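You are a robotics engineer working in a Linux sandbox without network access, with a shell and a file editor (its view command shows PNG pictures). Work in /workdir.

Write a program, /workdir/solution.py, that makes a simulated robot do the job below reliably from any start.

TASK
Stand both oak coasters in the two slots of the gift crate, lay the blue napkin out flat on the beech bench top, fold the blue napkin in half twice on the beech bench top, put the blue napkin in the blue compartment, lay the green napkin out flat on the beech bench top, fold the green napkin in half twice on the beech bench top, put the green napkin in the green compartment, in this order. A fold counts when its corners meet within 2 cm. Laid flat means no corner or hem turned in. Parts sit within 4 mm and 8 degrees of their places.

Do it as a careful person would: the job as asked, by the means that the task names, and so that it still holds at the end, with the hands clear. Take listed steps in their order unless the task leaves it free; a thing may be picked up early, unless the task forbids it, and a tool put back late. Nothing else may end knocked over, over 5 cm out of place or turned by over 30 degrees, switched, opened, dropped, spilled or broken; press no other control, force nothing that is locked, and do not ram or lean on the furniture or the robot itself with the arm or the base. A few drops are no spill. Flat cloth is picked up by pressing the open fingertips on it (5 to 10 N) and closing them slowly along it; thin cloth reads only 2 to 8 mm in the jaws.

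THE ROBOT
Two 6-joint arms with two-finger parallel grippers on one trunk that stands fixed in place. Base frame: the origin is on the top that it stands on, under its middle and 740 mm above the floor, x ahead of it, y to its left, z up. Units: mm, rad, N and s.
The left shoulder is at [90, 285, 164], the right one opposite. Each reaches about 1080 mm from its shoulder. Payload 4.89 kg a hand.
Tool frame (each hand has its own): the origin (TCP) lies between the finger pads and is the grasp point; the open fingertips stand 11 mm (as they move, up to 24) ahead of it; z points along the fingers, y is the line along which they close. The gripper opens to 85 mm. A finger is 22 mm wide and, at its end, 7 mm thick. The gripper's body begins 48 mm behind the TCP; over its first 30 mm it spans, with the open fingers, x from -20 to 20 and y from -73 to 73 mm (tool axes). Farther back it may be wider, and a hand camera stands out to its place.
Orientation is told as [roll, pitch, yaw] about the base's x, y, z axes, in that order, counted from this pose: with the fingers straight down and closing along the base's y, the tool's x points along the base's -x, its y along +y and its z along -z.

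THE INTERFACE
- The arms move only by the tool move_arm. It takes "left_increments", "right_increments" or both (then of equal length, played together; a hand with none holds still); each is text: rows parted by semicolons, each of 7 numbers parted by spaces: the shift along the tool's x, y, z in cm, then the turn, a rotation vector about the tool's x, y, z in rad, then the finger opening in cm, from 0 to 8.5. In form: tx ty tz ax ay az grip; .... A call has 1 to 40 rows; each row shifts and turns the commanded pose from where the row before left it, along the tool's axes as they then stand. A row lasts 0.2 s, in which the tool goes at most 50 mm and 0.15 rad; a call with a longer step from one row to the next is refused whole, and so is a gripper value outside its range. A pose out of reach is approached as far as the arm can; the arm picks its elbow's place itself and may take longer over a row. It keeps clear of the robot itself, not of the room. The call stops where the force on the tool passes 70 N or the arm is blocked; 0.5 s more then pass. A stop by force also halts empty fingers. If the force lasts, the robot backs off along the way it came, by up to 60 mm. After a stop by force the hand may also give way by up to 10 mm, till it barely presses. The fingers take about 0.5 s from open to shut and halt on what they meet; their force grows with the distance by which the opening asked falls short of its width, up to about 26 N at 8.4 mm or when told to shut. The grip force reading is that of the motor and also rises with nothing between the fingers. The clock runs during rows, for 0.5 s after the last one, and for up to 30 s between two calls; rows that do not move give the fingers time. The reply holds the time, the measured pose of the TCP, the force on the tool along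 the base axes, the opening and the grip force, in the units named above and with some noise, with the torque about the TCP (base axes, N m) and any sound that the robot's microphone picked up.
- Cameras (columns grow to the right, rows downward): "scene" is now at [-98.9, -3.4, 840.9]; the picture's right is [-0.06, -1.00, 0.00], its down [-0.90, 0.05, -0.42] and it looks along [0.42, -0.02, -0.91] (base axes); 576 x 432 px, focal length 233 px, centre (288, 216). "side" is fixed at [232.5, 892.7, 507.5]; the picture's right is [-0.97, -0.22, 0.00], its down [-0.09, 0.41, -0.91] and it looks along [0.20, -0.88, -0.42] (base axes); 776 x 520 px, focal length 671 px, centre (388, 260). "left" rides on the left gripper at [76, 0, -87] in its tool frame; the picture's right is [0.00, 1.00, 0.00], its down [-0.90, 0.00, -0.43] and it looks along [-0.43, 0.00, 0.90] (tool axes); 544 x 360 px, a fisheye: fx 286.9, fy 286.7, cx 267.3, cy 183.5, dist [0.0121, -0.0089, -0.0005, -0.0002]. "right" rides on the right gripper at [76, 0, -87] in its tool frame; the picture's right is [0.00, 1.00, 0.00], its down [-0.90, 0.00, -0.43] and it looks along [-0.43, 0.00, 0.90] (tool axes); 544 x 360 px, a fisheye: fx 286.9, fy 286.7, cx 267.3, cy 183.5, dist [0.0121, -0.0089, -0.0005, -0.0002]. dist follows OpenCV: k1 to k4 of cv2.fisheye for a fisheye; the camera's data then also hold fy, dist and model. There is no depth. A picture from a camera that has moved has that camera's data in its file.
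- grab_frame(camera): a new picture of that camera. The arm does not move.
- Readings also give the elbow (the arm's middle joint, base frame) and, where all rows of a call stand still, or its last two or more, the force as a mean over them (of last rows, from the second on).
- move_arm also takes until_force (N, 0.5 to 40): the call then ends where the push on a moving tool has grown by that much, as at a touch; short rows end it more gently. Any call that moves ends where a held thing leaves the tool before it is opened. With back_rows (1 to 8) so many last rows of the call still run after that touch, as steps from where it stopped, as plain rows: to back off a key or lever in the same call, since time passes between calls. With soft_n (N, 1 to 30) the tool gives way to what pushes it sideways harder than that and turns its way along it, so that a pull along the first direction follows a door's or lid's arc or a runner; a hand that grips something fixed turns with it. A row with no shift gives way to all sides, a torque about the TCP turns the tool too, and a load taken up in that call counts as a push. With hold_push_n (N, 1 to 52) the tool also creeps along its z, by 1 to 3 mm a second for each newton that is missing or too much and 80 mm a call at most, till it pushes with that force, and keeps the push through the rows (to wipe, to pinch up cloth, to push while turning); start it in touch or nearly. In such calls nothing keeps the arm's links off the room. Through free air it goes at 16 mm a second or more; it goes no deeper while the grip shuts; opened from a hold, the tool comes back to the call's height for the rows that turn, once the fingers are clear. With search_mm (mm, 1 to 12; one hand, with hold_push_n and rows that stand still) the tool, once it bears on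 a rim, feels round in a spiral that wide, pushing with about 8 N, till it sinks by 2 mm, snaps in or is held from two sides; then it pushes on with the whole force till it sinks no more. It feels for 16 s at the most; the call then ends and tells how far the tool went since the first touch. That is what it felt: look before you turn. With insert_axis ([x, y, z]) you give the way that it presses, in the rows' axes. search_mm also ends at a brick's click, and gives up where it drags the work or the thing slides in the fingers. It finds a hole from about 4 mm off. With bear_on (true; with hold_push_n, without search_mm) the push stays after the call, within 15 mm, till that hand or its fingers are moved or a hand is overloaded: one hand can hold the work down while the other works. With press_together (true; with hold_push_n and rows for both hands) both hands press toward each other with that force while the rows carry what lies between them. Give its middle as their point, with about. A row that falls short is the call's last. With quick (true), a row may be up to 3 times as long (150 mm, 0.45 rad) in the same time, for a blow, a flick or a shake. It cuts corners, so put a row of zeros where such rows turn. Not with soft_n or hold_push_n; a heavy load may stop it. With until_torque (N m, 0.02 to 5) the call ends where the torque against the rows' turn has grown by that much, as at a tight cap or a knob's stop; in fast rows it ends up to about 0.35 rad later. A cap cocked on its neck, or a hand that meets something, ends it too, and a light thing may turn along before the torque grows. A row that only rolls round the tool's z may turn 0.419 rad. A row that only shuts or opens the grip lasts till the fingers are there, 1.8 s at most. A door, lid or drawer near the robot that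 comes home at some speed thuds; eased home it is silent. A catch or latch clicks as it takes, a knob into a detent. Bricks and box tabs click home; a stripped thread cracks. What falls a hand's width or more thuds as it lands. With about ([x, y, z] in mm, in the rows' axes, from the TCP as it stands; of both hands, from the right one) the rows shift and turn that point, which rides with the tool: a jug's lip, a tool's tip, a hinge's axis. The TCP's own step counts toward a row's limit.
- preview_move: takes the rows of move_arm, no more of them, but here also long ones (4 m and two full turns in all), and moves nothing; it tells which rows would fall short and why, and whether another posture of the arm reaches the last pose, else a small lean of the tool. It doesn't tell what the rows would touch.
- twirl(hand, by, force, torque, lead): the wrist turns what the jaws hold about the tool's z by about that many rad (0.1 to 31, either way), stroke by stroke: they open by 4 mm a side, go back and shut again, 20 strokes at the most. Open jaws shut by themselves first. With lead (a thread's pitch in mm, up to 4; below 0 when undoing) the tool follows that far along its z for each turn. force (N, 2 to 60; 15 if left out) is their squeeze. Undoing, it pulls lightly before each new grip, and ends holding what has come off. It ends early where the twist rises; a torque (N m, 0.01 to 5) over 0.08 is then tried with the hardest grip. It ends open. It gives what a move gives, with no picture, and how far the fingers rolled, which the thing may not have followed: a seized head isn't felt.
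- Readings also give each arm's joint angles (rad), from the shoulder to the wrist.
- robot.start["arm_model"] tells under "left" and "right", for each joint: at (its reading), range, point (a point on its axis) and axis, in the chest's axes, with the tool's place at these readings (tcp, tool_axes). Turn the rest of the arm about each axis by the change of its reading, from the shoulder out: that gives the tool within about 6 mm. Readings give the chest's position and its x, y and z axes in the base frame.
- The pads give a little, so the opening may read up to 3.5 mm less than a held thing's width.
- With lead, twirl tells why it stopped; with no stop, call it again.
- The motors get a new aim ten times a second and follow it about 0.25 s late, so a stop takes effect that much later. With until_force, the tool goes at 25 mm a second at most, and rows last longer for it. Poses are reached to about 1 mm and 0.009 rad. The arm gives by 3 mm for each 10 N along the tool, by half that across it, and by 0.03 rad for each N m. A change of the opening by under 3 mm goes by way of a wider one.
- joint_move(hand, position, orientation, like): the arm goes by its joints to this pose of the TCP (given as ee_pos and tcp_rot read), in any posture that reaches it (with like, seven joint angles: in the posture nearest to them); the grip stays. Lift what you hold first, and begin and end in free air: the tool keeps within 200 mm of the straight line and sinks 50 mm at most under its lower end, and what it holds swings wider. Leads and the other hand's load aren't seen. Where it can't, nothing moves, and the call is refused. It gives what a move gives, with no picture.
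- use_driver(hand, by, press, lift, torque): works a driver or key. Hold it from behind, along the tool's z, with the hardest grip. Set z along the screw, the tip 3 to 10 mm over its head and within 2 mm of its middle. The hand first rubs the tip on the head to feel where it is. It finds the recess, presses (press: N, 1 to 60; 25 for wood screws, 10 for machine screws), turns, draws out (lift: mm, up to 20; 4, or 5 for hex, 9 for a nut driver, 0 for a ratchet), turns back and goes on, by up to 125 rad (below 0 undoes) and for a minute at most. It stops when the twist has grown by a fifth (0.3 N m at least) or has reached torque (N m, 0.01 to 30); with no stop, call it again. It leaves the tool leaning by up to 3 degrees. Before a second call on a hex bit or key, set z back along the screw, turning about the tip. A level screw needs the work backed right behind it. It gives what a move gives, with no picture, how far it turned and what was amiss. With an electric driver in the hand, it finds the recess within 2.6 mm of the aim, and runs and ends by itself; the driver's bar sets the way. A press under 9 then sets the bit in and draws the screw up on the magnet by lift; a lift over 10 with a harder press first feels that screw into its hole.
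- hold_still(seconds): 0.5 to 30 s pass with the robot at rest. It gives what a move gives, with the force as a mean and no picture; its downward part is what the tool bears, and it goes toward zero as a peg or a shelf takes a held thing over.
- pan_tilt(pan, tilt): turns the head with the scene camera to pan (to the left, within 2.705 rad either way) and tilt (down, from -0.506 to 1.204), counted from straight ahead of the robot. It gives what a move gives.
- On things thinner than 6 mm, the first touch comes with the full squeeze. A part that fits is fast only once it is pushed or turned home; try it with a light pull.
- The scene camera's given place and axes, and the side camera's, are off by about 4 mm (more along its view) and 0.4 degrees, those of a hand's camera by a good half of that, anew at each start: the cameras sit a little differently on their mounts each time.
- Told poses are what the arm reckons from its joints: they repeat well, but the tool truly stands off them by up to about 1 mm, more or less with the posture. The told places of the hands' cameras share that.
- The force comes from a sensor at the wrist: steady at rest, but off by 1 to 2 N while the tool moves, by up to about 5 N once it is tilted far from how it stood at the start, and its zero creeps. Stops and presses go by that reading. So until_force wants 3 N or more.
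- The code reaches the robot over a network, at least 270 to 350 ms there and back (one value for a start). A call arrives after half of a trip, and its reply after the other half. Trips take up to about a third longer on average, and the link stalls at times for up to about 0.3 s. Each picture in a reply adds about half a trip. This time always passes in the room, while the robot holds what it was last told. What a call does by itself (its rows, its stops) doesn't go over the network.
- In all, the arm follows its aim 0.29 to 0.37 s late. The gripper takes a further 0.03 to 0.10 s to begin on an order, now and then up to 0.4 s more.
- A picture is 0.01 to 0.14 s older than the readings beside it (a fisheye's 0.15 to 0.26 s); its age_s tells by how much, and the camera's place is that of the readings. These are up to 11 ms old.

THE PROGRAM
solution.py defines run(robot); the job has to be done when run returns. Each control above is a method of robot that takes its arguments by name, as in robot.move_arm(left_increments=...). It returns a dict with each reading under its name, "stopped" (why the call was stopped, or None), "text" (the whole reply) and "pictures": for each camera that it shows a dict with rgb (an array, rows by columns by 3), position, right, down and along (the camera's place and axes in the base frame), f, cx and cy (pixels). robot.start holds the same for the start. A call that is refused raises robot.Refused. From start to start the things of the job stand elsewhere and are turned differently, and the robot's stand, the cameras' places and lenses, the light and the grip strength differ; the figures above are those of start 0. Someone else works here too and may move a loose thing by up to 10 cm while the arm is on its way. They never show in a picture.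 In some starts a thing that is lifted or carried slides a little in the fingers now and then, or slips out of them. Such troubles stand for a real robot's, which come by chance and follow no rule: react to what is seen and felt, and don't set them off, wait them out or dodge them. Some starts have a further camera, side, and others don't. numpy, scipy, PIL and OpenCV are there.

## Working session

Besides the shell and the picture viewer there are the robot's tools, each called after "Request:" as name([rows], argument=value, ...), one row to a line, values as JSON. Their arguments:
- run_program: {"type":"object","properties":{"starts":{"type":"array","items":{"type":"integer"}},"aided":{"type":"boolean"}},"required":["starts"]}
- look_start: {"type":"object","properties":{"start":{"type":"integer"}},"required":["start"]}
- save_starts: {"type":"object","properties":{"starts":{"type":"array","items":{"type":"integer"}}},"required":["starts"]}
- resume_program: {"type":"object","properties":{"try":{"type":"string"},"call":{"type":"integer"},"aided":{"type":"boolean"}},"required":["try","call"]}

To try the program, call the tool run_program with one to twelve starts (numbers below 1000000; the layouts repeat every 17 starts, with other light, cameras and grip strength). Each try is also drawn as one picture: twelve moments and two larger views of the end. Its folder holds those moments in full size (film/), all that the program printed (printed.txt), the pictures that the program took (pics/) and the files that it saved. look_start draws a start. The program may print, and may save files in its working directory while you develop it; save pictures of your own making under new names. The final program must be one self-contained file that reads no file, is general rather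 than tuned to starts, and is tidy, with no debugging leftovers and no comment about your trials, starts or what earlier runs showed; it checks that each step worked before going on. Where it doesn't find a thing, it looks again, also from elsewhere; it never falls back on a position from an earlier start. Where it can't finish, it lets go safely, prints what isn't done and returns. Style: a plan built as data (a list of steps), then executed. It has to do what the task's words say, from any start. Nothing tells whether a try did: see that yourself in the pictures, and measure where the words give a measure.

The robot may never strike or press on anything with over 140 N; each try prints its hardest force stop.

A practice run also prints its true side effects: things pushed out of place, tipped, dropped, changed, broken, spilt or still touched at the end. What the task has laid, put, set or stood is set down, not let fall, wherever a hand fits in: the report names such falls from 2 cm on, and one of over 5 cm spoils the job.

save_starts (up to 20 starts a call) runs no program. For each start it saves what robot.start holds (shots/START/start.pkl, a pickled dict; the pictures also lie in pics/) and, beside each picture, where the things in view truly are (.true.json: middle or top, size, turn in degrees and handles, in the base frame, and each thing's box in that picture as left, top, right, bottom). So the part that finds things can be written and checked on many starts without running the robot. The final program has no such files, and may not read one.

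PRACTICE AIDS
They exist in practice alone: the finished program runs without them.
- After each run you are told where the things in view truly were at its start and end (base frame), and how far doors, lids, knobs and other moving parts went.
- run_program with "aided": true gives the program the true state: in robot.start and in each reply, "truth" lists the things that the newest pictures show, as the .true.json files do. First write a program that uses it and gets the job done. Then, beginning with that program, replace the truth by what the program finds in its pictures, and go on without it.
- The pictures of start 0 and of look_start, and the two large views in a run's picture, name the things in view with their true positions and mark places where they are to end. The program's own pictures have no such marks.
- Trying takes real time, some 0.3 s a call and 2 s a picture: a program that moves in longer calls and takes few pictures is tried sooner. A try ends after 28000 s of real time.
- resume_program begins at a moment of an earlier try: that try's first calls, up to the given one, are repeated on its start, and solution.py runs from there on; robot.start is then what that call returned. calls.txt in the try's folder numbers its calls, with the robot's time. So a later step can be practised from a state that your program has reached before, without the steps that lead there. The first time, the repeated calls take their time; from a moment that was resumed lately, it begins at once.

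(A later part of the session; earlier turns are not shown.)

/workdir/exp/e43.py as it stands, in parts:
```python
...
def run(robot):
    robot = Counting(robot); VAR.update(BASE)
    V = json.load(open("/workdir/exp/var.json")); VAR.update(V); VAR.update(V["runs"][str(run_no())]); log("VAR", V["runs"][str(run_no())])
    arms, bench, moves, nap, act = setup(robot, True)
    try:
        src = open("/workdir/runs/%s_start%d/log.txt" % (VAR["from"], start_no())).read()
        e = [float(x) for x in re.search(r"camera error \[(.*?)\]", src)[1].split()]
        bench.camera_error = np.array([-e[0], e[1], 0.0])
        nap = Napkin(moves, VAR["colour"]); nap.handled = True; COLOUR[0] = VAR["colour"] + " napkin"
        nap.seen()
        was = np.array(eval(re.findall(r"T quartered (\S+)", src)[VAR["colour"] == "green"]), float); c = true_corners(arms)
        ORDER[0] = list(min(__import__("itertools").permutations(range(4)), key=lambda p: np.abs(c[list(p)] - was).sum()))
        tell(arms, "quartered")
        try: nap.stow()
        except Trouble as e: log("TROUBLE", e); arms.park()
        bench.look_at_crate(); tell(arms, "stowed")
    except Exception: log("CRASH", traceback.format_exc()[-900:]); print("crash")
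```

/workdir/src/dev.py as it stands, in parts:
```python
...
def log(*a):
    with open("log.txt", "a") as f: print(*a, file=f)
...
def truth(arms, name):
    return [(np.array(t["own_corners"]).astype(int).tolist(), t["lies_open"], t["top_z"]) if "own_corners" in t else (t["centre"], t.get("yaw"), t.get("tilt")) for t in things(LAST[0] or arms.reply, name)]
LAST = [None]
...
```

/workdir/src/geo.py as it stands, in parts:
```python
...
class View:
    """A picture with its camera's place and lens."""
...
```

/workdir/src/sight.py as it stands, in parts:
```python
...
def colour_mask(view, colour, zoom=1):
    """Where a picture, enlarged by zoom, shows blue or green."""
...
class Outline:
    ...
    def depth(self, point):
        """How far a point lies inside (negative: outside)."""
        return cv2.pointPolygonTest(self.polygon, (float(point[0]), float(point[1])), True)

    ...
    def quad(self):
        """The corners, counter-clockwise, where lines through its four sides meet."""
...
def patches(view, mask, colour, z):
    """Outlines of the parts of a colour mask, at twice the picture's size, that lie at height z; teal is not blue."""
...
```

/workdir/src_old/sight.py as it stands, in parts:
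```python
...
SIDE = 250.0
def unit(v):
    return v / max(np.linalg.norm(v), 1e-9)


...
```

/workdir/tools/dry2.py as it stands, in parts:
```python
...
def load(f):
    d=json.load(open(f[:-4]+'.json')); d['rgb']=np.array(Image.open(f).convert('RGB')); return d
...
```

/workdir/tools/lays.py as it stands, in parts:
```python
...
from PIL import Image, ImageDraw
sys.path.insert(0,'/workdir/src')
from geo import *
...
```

View /workdir/view/a.png

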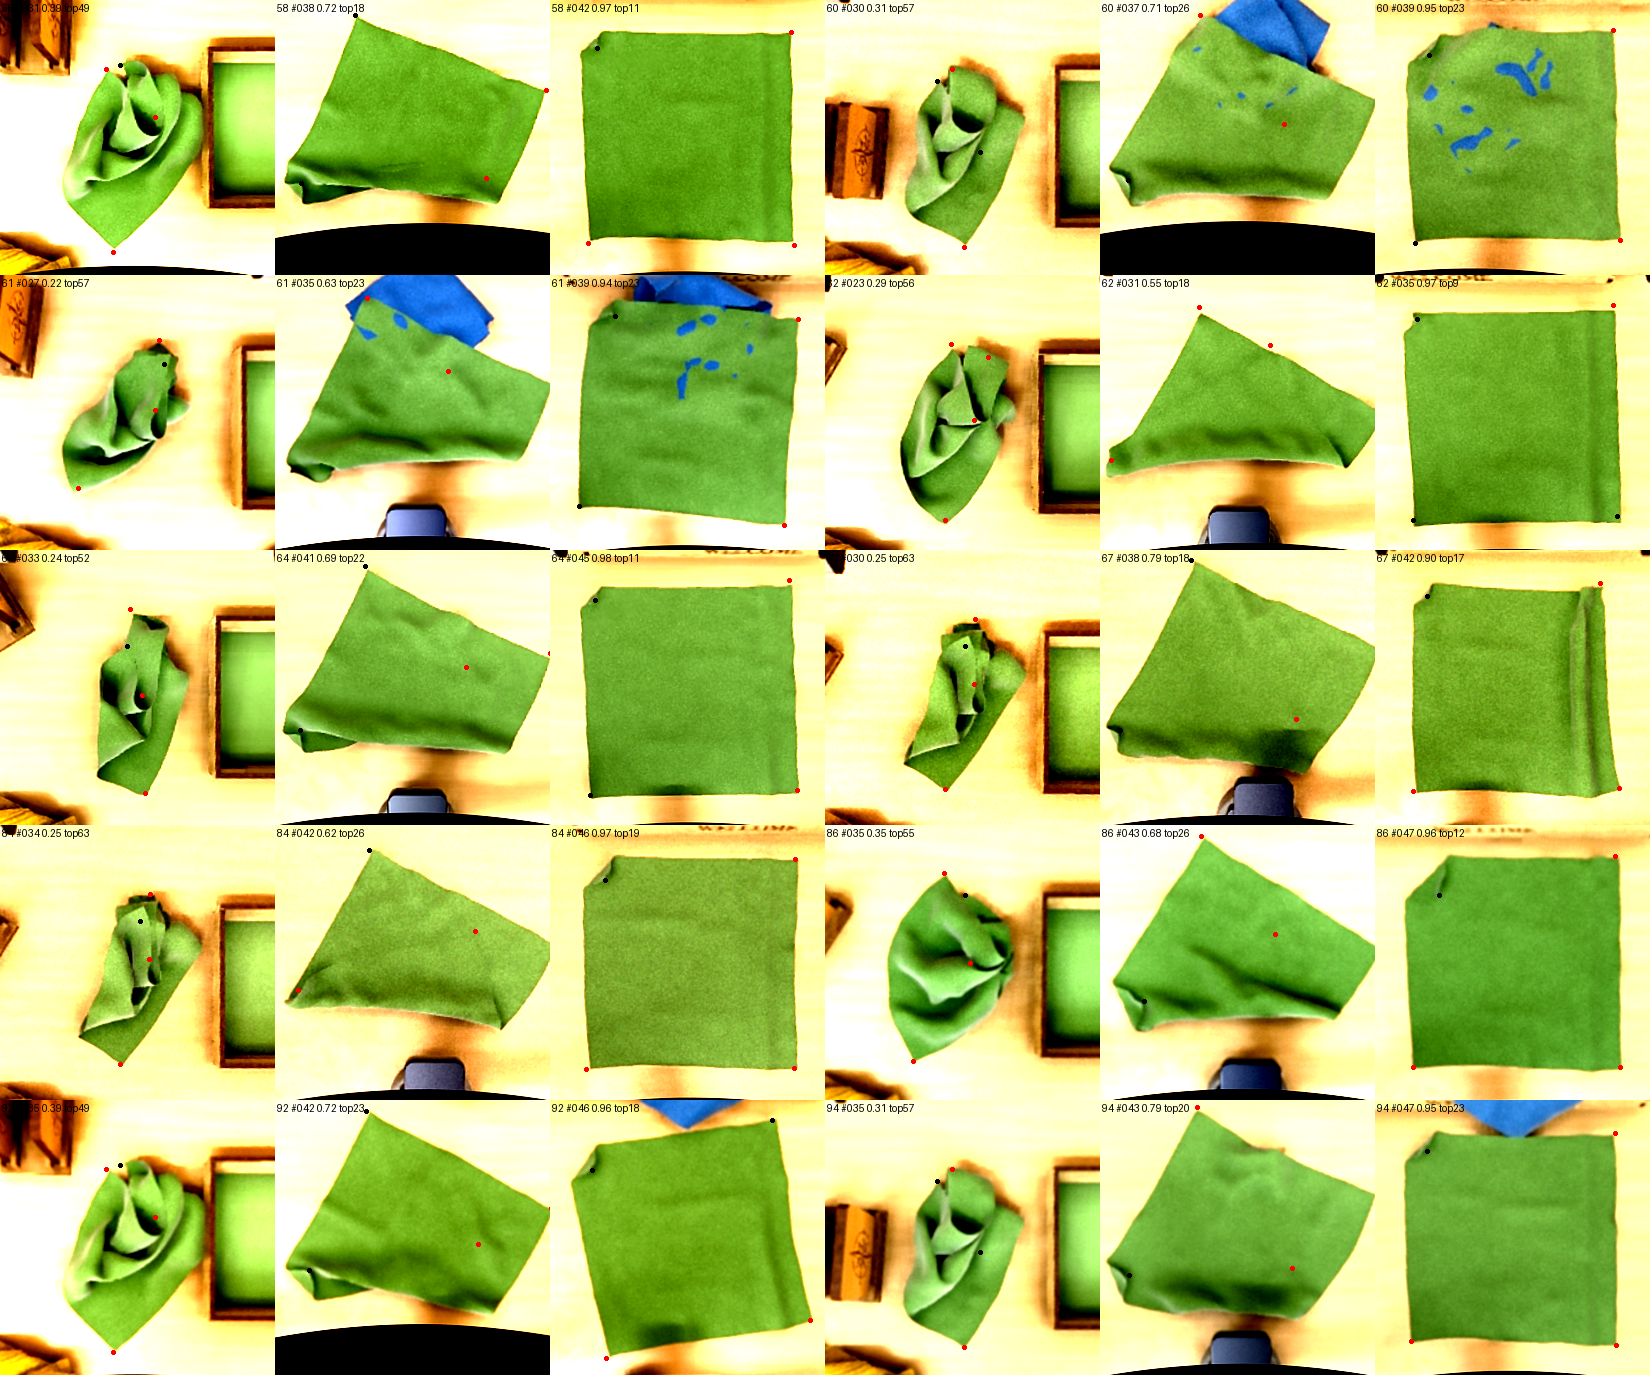

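```bash
cd /workdir; python3 - <<'EOF'
import re,glob,numpy as np
for d in sorted(glob.glob('/workdir/runs/040_*')+glob.glob('/workdir/runs/041_*')+glob.glob('/workdir/runs/042_*')):
    L=open(d+'/log.txt').read().split('\n')
    for i,l in enumerate(L):
        if l.startswith('VAR'): col=l[4]
        if l.startswith('seen'): q=np.array(eval(re.search(r'quad (\[\[.*?\]\])',l)[1])); T=eval(l.split('TRUE ')[1])
        if l.startswith('DONE n'):
            c=np.array(T[0][0],float); o=sorted(range(4),key=lambda k:(c[k,0]>c[:,0].mean(),c[k,1]>c[:,1].mean())); c=c[o]
            qq=np.array([q[np.linalg.norm(q-p[:2],axis=1).argmin()] for p in c])
            def nxt(t):
                x=[x for x in L[i:i+9] if x.startswith(t)][0]; return x,np.array(eval(x.split('TRUE ')[1])[0][0],float)[o]
            try: p,cp=nxt('pinched'); h,ch=nxt('lifted'); s,cs=nxt('seen')
            except Exception: continue
            hy=[int(a) for a in re.findall(r'[LR] \[\d+, (-?\d+)',p)]; hx=[int(a) for a in re.findall(r'[LR] \[(\d+),',p)]
            mid=np.interp(hx,[c[:2,0].mean(),c[2:,0].mean()],[c[:2,1].mean(),c[2:,1].mean()])
            f=lambda v:' '.join('%3d'%x for x in v)
            print(d[-11:-8],d[-2:]+col,'quad-y err',f(qq[:,1]-c[:,1]),'| hand-mid',f((hy-mid).round()),'| drag',f(cp[:,1]-c[:,1]),'| o',*re.findall(r' o(\S+)',p),'| hang z',f(ch[:,2]),'dy',f(ch[:,1]-int(re.search(r'R \[\d+, (-?\d+)',h)[1])),'| N',f(cs[1]-cs[0]),'F',f(cs[3]-cs[2]))
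EOF
```

```text
040 56b quad-y err   1  -4   3   1 | hand-mid  -1   0 | drag  13 -15  17 -16 | o 2.0 2.0 | hang z  29  23  23  23 dy -26  -5 -19   0 | N  -2   5   0 F  -2  -2   1
040 57b quad-y err   3  -4   1  -4 | hand-mid   0  -2 | drag  18 -15  14 -18 | o 2.0 2.0 | hang z  32  25  27  20 dy  -8   5 -28  -3 | N   0   6   2 F  15  48  -2
040 58b quad-y err   1  -4   6   4 | hand-mid  -1   4 | drag  15 -16  16 -15 | o 1.6 1.6 | hang z  23  20  23  24 dy   6  11 -18   8 | N  -3   0   1 F -11   2   5
040 59b quad-y err   0   3   1   2 | hand-mid   3   0 | drag  14 -14  15 -15 | o 2.0 2.4 | hang z  27  27  26  22 dy  -2  10 -21  -1 | N  -3   1   3 F   1  -1   0
040 59g quad-y err   0  -4  -2   2 | hand-mid  -2  -1 | drag  12 -16  18 -18 | o 2.4 4.4 | hang z  26  24  34  34 dy   2   7 -39  36 | N   3   2   9 F -14  26   9
040 60b quad-y err  -6   3   3   4 | hand-mid  -1   4 | drag  16 -23  17 -14 | o 1.6 2.9 | hang z  48  44  25  25 dy -23  27 -11  -9 | N -39  51  -4 F -12   1   0
040 61b quad-y err  -6  -1   1   2 | hand-mid  -2   1 | drag  11 -15  20 -18 | o 1.8 2.1 | hang z  30  24  29  23 dy -12   2 -19  -1 | N  -8  19  12 F   5   1   1
040 62b quad-y err   0  -2   1   1 | hand-mid  -1   0 | drag  14 -14  16 -17 | o 2.0 2.0 | hang z  22  22  22  22 dy -20  -5 -14   4 | N  -2   0   0 F   1   0   2
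040 63b quad-y err   0  -4   0  -1 | hand-mid   0  -1 | drag  11 -13  17 -15 | o 2.0 1.6 | hang z  26  26  22  21 dy  -6   4  -2   7 | N  -6   0   4 F  -4   7  -1
040 64b quad-y err   0  -3  -1  -2 | hand-mid  -2  -2 | drag  14 -16  19 -18 | o 1.6 1.9 | hang z  28  24  43  27 dy -19  12 -43   4 | N   3  10   8 F  21  42   0
040 65b quad-y err   1   2   4   0 | hand-mid   1   1 | drag  13 -13  15 -16 | o 1.9 1.6 | hang z  22  25  22  26 dy  -1  19  -5  -1 | N   1  -1   1 F  -6  -3   4
040 65g quad-y err   5   5   4   3 | hand-mid   5   3 | drag  15 -19  17 -15 | o 1.9 1.6 | hang z  25  39  23  25 dy -17  -4 -10  -6 | N  -6 -15   8 F  -4   1   0
040 66b quad-y err   1   0   3  -1 | hand-mid   0   1 | drag  12 -15  17 -16 | o 2.0 2.0 | hang z  25  26  23  25 dy -10  17  -5  15 | N   8   4   2 F   3  -1   0
040 67b quad-y err   4  -1   2  -2 | hand-mid   1   0 | drag  17 -16  18 -15 | o 3.6 2.1 | hang z  23  26  23  24 dy  -2  12  -4  14 | N   7  -2   7 F   4   1   1
041 72b quad-y err  -3  -8  -2  -1 | hand-mid  -4  -3 | drag  10 -12  12 -19 | o 2.1 2.1 | hang z  27  22  24  26 dy  -1  23 -20  -6 | N  -1   4   5 F  -4  -2   1
041 73b quad-y err   3  -2   0   0 | hand-mid   4   3 | drag  11 -15  18 -14 | o 9.0 1.6 | hang z  24  35  25  23 dy -16   7 -16   3 | N  -8  -8   0 F  -3   2   0
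041 75b quad-y err  -2  -6   3   5 | hand-mid  -1   3 | drag  12 -10  12 -19 | o 1.6 1.9 | hang z  28  23  32  40 dy  50  57 -39  -6 | N   2   9   3 F   0   9  38
041 76b quad-y err   4  -2  -2  -1 | hand-mid   6   3 | drag  17 -11  20 -19 | o 1.6 4.0 | hang z  25  23  45  36 dy -17   7 -53   5 | N   4   2   4 F   5  -2   1
041 77b quad-y err  -8   0   1   0 | hand-mid  -4   0 | drag  15 -14  16 -18 | o 2.0 2.0 | hang z  33  23  31  30 dy -12   8 -33   1 | N   4   3   5 F   6   3   1
041 79g quad-y err  -3  -6  -2  -9 | hand-mid   0  -1 | drag  14 -13  16 -15 | o 1.6 1.6 | hang z  29  26  26  25 dy -12  12  -5   2 | N -10   2   0 F  -6   5   9
041 80g quad-y err   2   6  -4   0 | hand-mid   3  -2 | drag  12 -19  19 -15 | o 2.0 2.0 | hang z  27  44  23  21 dy -23 -19  -4   1 | N   4  -9   6 F   0   3   3
041 81g quad-y err   1   2  -3  -3 | hand-mid   1  -3 | drag  15 -15  14 -17 | o 2.0 2.0 | hang z  26  27  27  25 dy -17  -8  -8   1 | N  -3  -1   3 F  -2   5   4
041 82g quad-y err   3   1   5   4 | hand-mid   6   8 | drag  12 -15  20 -11 | o 8.5 1.5 | hang z  23  37  22  23 dy -21 -16  -4  -3 | N  -2 -13   0 F  -5   1   0
042 85b quad-y err  -2   2  -4   0 | hand-mid   0  -2 | drag  11 -11  15 -16 | o 1.6 1.6 | hang z  25  26  28  21 dy   3  15 -19  -3 | N  -4   0   0 F  -1   3   2
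042 85g quad-y err   1   1  -2   2 | hand-mid   1   0 | drag  13 -13  14 -15 | o 1.6 1.6 | hang z  24  23  23  24 dy   1   6  -4  15 | N   6   1   3 F  -1  -1   1
042 88b quad-y err   1  -2  -1   1 | hand-mid  -1   0 | drag  14 -13  16 -15 | o 2.2 2.2 | hang z  28  25  29  24 dy  -8   2 -18   2 | N  -5   3   1 F   0   4   1
042 92b quad-y err  -1  -5  -4  -5 | hand-mid  -2  -4 | drag  11 -16  23 -11 | o 1.4 1.4 | hang z  22  25  39   9 dy  -6   8  -8   6 | N -13  -3   1 F -14  32   0
042 92g quad-y err   5   0  -3   3 | hand-mid   2   0 | drag  12 -12  15 -16 | o 2.2 1.4 | hang z  22  27  25  26 dy -44 -42  -9  14 | N  -1  -4   0 F   0  -1  14
042 93g quad-y err  -5   1   1   1 | hand-mid  -2   0 | drag  15 -25  17 -15 | o 1.9 1.9 | hang z  32  31  23  23 dy   5  16 -10  -9 | N   4  -3  10 F  -2   3   0
042 94b quad-y err   3   4   4   1 | hand-mid   3   1 | drag  15 -14  17 -15 | o 1.9 1.6 | hang z  23  31  23  25 dy   1  29  -9   9 | N  10  -4  13 F  -1  -1   4
042 95b quad-y err   2  -1   3   5 | hand-mid   2   3 | drag  11 -11  17 -17 | o 1.7 1.7 | hang z  22  25  41  25 dy   1  10 -48   5 | N -10   2   0 F  32  50   0
```

```bash
cd /workdir
cat > tools/miderr.py <<'EOF'
import sys,glob,json,re,numpy as np
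from PIL import Image
sys.path.insert(0,'/workdir/src')
from sight import *
rows=[]
for d in sorted(sum([glob.glob('/workdir/runs/'+g) for g in sys.argv[1].split(',')],[])):
    log=open(d+'/log.txt').read(); m=re.search(r"camera error \[(.*?)\]",log)
    if not m: continue
    e=np.array([float(x) for x in m[1].split()]); errs=[]
    for f in sorted(glob.glob(d+'/snaps/*_lookat_left.png')):
        j=json.load(open(f[:-3]+'json')); t=[t for t in j.get('truth') or [] if t['name']==j['colour']]
        if not t or t[0]['lies_open']<0.95: continue
        c=np.array(t[0]['own_corners'],float)
        if c[:,2].max()>9: continue
        j['rgb']=np.array(Image.open(f).convert('RGB')); v=View(j); v.pos-=np.r_[e,0]; col=j['colour'].split()[0]
        os_=patches(v,colour_mask(v,col,2),col,3.0); o=max(os_,key=lambda o:o.depth(c[:,:2].mean(0)))
        if o.area>1.05*SIDE**2: continue
        q=o.quad(); c=c[sorted(range(4),key=lambda k:(c[k,0]>c[:,0].mean(),c[k,1]>c[:,1].mean()))][:,:2]
        qq=np.array([q[np.linalg.norm(q-p,axis=1).argmin()] for p in c])
        mid=c.mean(0); tips=np.array([o.points[((o.points-mid)@unit(p-mid)).argmax()] for p in qq])
        f2=lambda a:[(a[:2]-c[:2]).mean(0),(a[2:]-c[2:]).mean(0)]
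        errs.append(np.r_[np.ravel(f2(qq)),np.ravel(f2(tips)),((tips-c)*np.sign(c-mid)).mean()]); rows.append(errs[-1])
    if errs: print(d[-11:-8],d[-2:],'cam',e,'n',len(errs),np.mean(errs,0).round(1))
rows=np.array(rows); print('mean',rows.mean(0).round(1),'sd',rows.std(0).round(1))
EOF
python3 tools/miderr.py '041_*,042_*'
```

```text
041 72 cam [ 0.9 -1.9] n 2 [ 4.5 -5.7 -4.6 -1.6  2.  -2.3 -4.2 -0.1 -3.4]
041 73 cam [-0.7  0.4] n 2 [ 2.  -0.  -2.9  0.   1.3 -0.7 -4.3 -1.6 -3.3]
041 74 cam [0.5 0.7] n 6 [ 6.5  0.4 -2.1  2.3  6.4  0.9 -3.3  0.9 -4.7]
041 78 cam [-0.2 -0.2] n 9 [ 0.4  3.3  3.6 -0.7  2.   1.5  1.4 -2.4 -0.4]
041 81 cam [-4.2 -0.9] n 2 [ 0.6  1.6 -5.7 -2.9  2.3  0.4 -5.4 -1.4 -3.1]
041 82 cam [-2.1  2.5] n 2 [ 3.4  2.7 -4.8  4.5  2.1 -0.5 -5.7  2.4 -3.6]
042 84 cam [ 1.2 -2.3] n 2 [ 1.4 -4.7 -2.2 -5.4  1.4 -1.4 -2.5  0.2 -2.8]
042 85 cam [-0.6  0.5] n 6 [ 4.6  0.6 -0.7 -0.9  2.9  1.9 -1.7  0.6 -2.1]
042 88 cam [-0.1 -0.3] n 2 [ 4.2 -1.1 -4.1 -0.3  3.3  1.  -5.2  0.4 -4. ]
042 92 cam [ 1.6 -1. ] n 4 [ 0.7 -4.1  0.9 -4.8  1.7 -2.6 -2.4 -3.5 -2.3]
042 94 cam [-0.1  0. ] n 2 [ 0.5  3.5 -2.7  2.8  2.1  2.  -3.8  1.9 -2.7]
042 95 cam [-2.4 -0.1] n 4 [ 0.7  0.5  1.2  3.9  2.2  1.1 -1.2  2.1 -2. ]
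mean [ 2.5  0.3 -0.7 -0.2  2.7  0.5 -2.2 -0.3 -2.5] sd [3.  2.8 3.1 2.9 1.6 1.6 2.4 2.  1.4]
```

```bash
cd /workdir; cat tools/dry3.py tools/cases.py | cut -c1-220; sed -n 1,30p src/geo.py
```

```text
import sys,os,re
# dry3.py [crate y]: runs each napkin action on a fake robot with made-up outlines; tells rows that are out of reach
src=open('/workdir/tools/dry2.py').read()
cy=float(sys.argv[1]) if len(sys.argv)>1 else 25.0
sys.argv=['x','8','018_start8']
exec(src[:src.index("F=Fake()")])
F=Fake(); S.shot=lambda *a,**k:None
S.variant(int(os.environ.get("K",0)))
exec(os.environ.get('V',''))
arms=S.Arms(F); bench=S.Bench(arms); moves=S.ClothMoves(bench); bench.crate=S.Place([475,cy],0)
def rect(mid,size,yaw=0):
    c=S.Place(mid,yaw).at(np.array([[1,1],[-1,1],[-1,-1],[1,-1]])*np.array(size)/2)
    return S.Outline(np.vstack([np.linspace(a,b,100)[:-1] for a,b in S.sides(c)]))
look=lambda: arms.route({"left":S.Pose([272,0,300],S.turned(0,0.15),85),"right":S.parked("right")})
exec(open(os.environ.get('CASES','/workdir/tools/cases.py')).read())
S.tell=lambda *a,**k:None
for colour in ("blue","green"):
    nap=S.Napkin(moves,colour)
    def do(name,o,f):
        look(); t=F.r['t']; nap.outline=o; print('--',colour,name); f(); print('   %.0f s'%(F.r['t']-t))
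    if colour=="blue":
        for y in (60,-60):
            for c in rect([228,y],[248,248]).quad(): do('stroke %s'%c.round(),None,lambda: print(nap.stroke_corner(c,S.unit(np.array([228,y])-c),19)))
        do('f2',rect([228,0],[250,123],0.1),nap.fold_again)
        do('iron',None,nap.iron)
    do('stow',rect([290,0],[120,125],0.05),nap.stow)
"""Packs the gift crate: two coasters into its slots, two napkins laid out, folded twice and put away.

Lengths are in mm and angles in rad, in the robot's base frame.
"""
import re
from collections import namedtuple
from functools import partial

import cv2
import numpy as np
from scipy import ndimage
from scipy.spatial.transform import Rotation

SIDE = 250.0  # of a napkin
CRATE = np.array([90.0, 198.0])  # half its length and width
COMPARTMENT = 84.0  # half its side
COMPARTMENT_Y = {"green": 108.0, "blue": -108.0}
SLOT_Y = 12.25
RIM_TOP, FLOOR_TOP = 36.0, 6.0
COASTER_TOP = 98.0  # as it stands in its holder
WORK_SPOT = np.array([230.0, 0.0])  # the stretch of bench before the crate that both hands reach
UP = np.array([0.0, 0.0, 1.0])


class Trouble(Exception):
    """A step did not go as planned."""


# ---------------------------------------------------------------- geometry
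```

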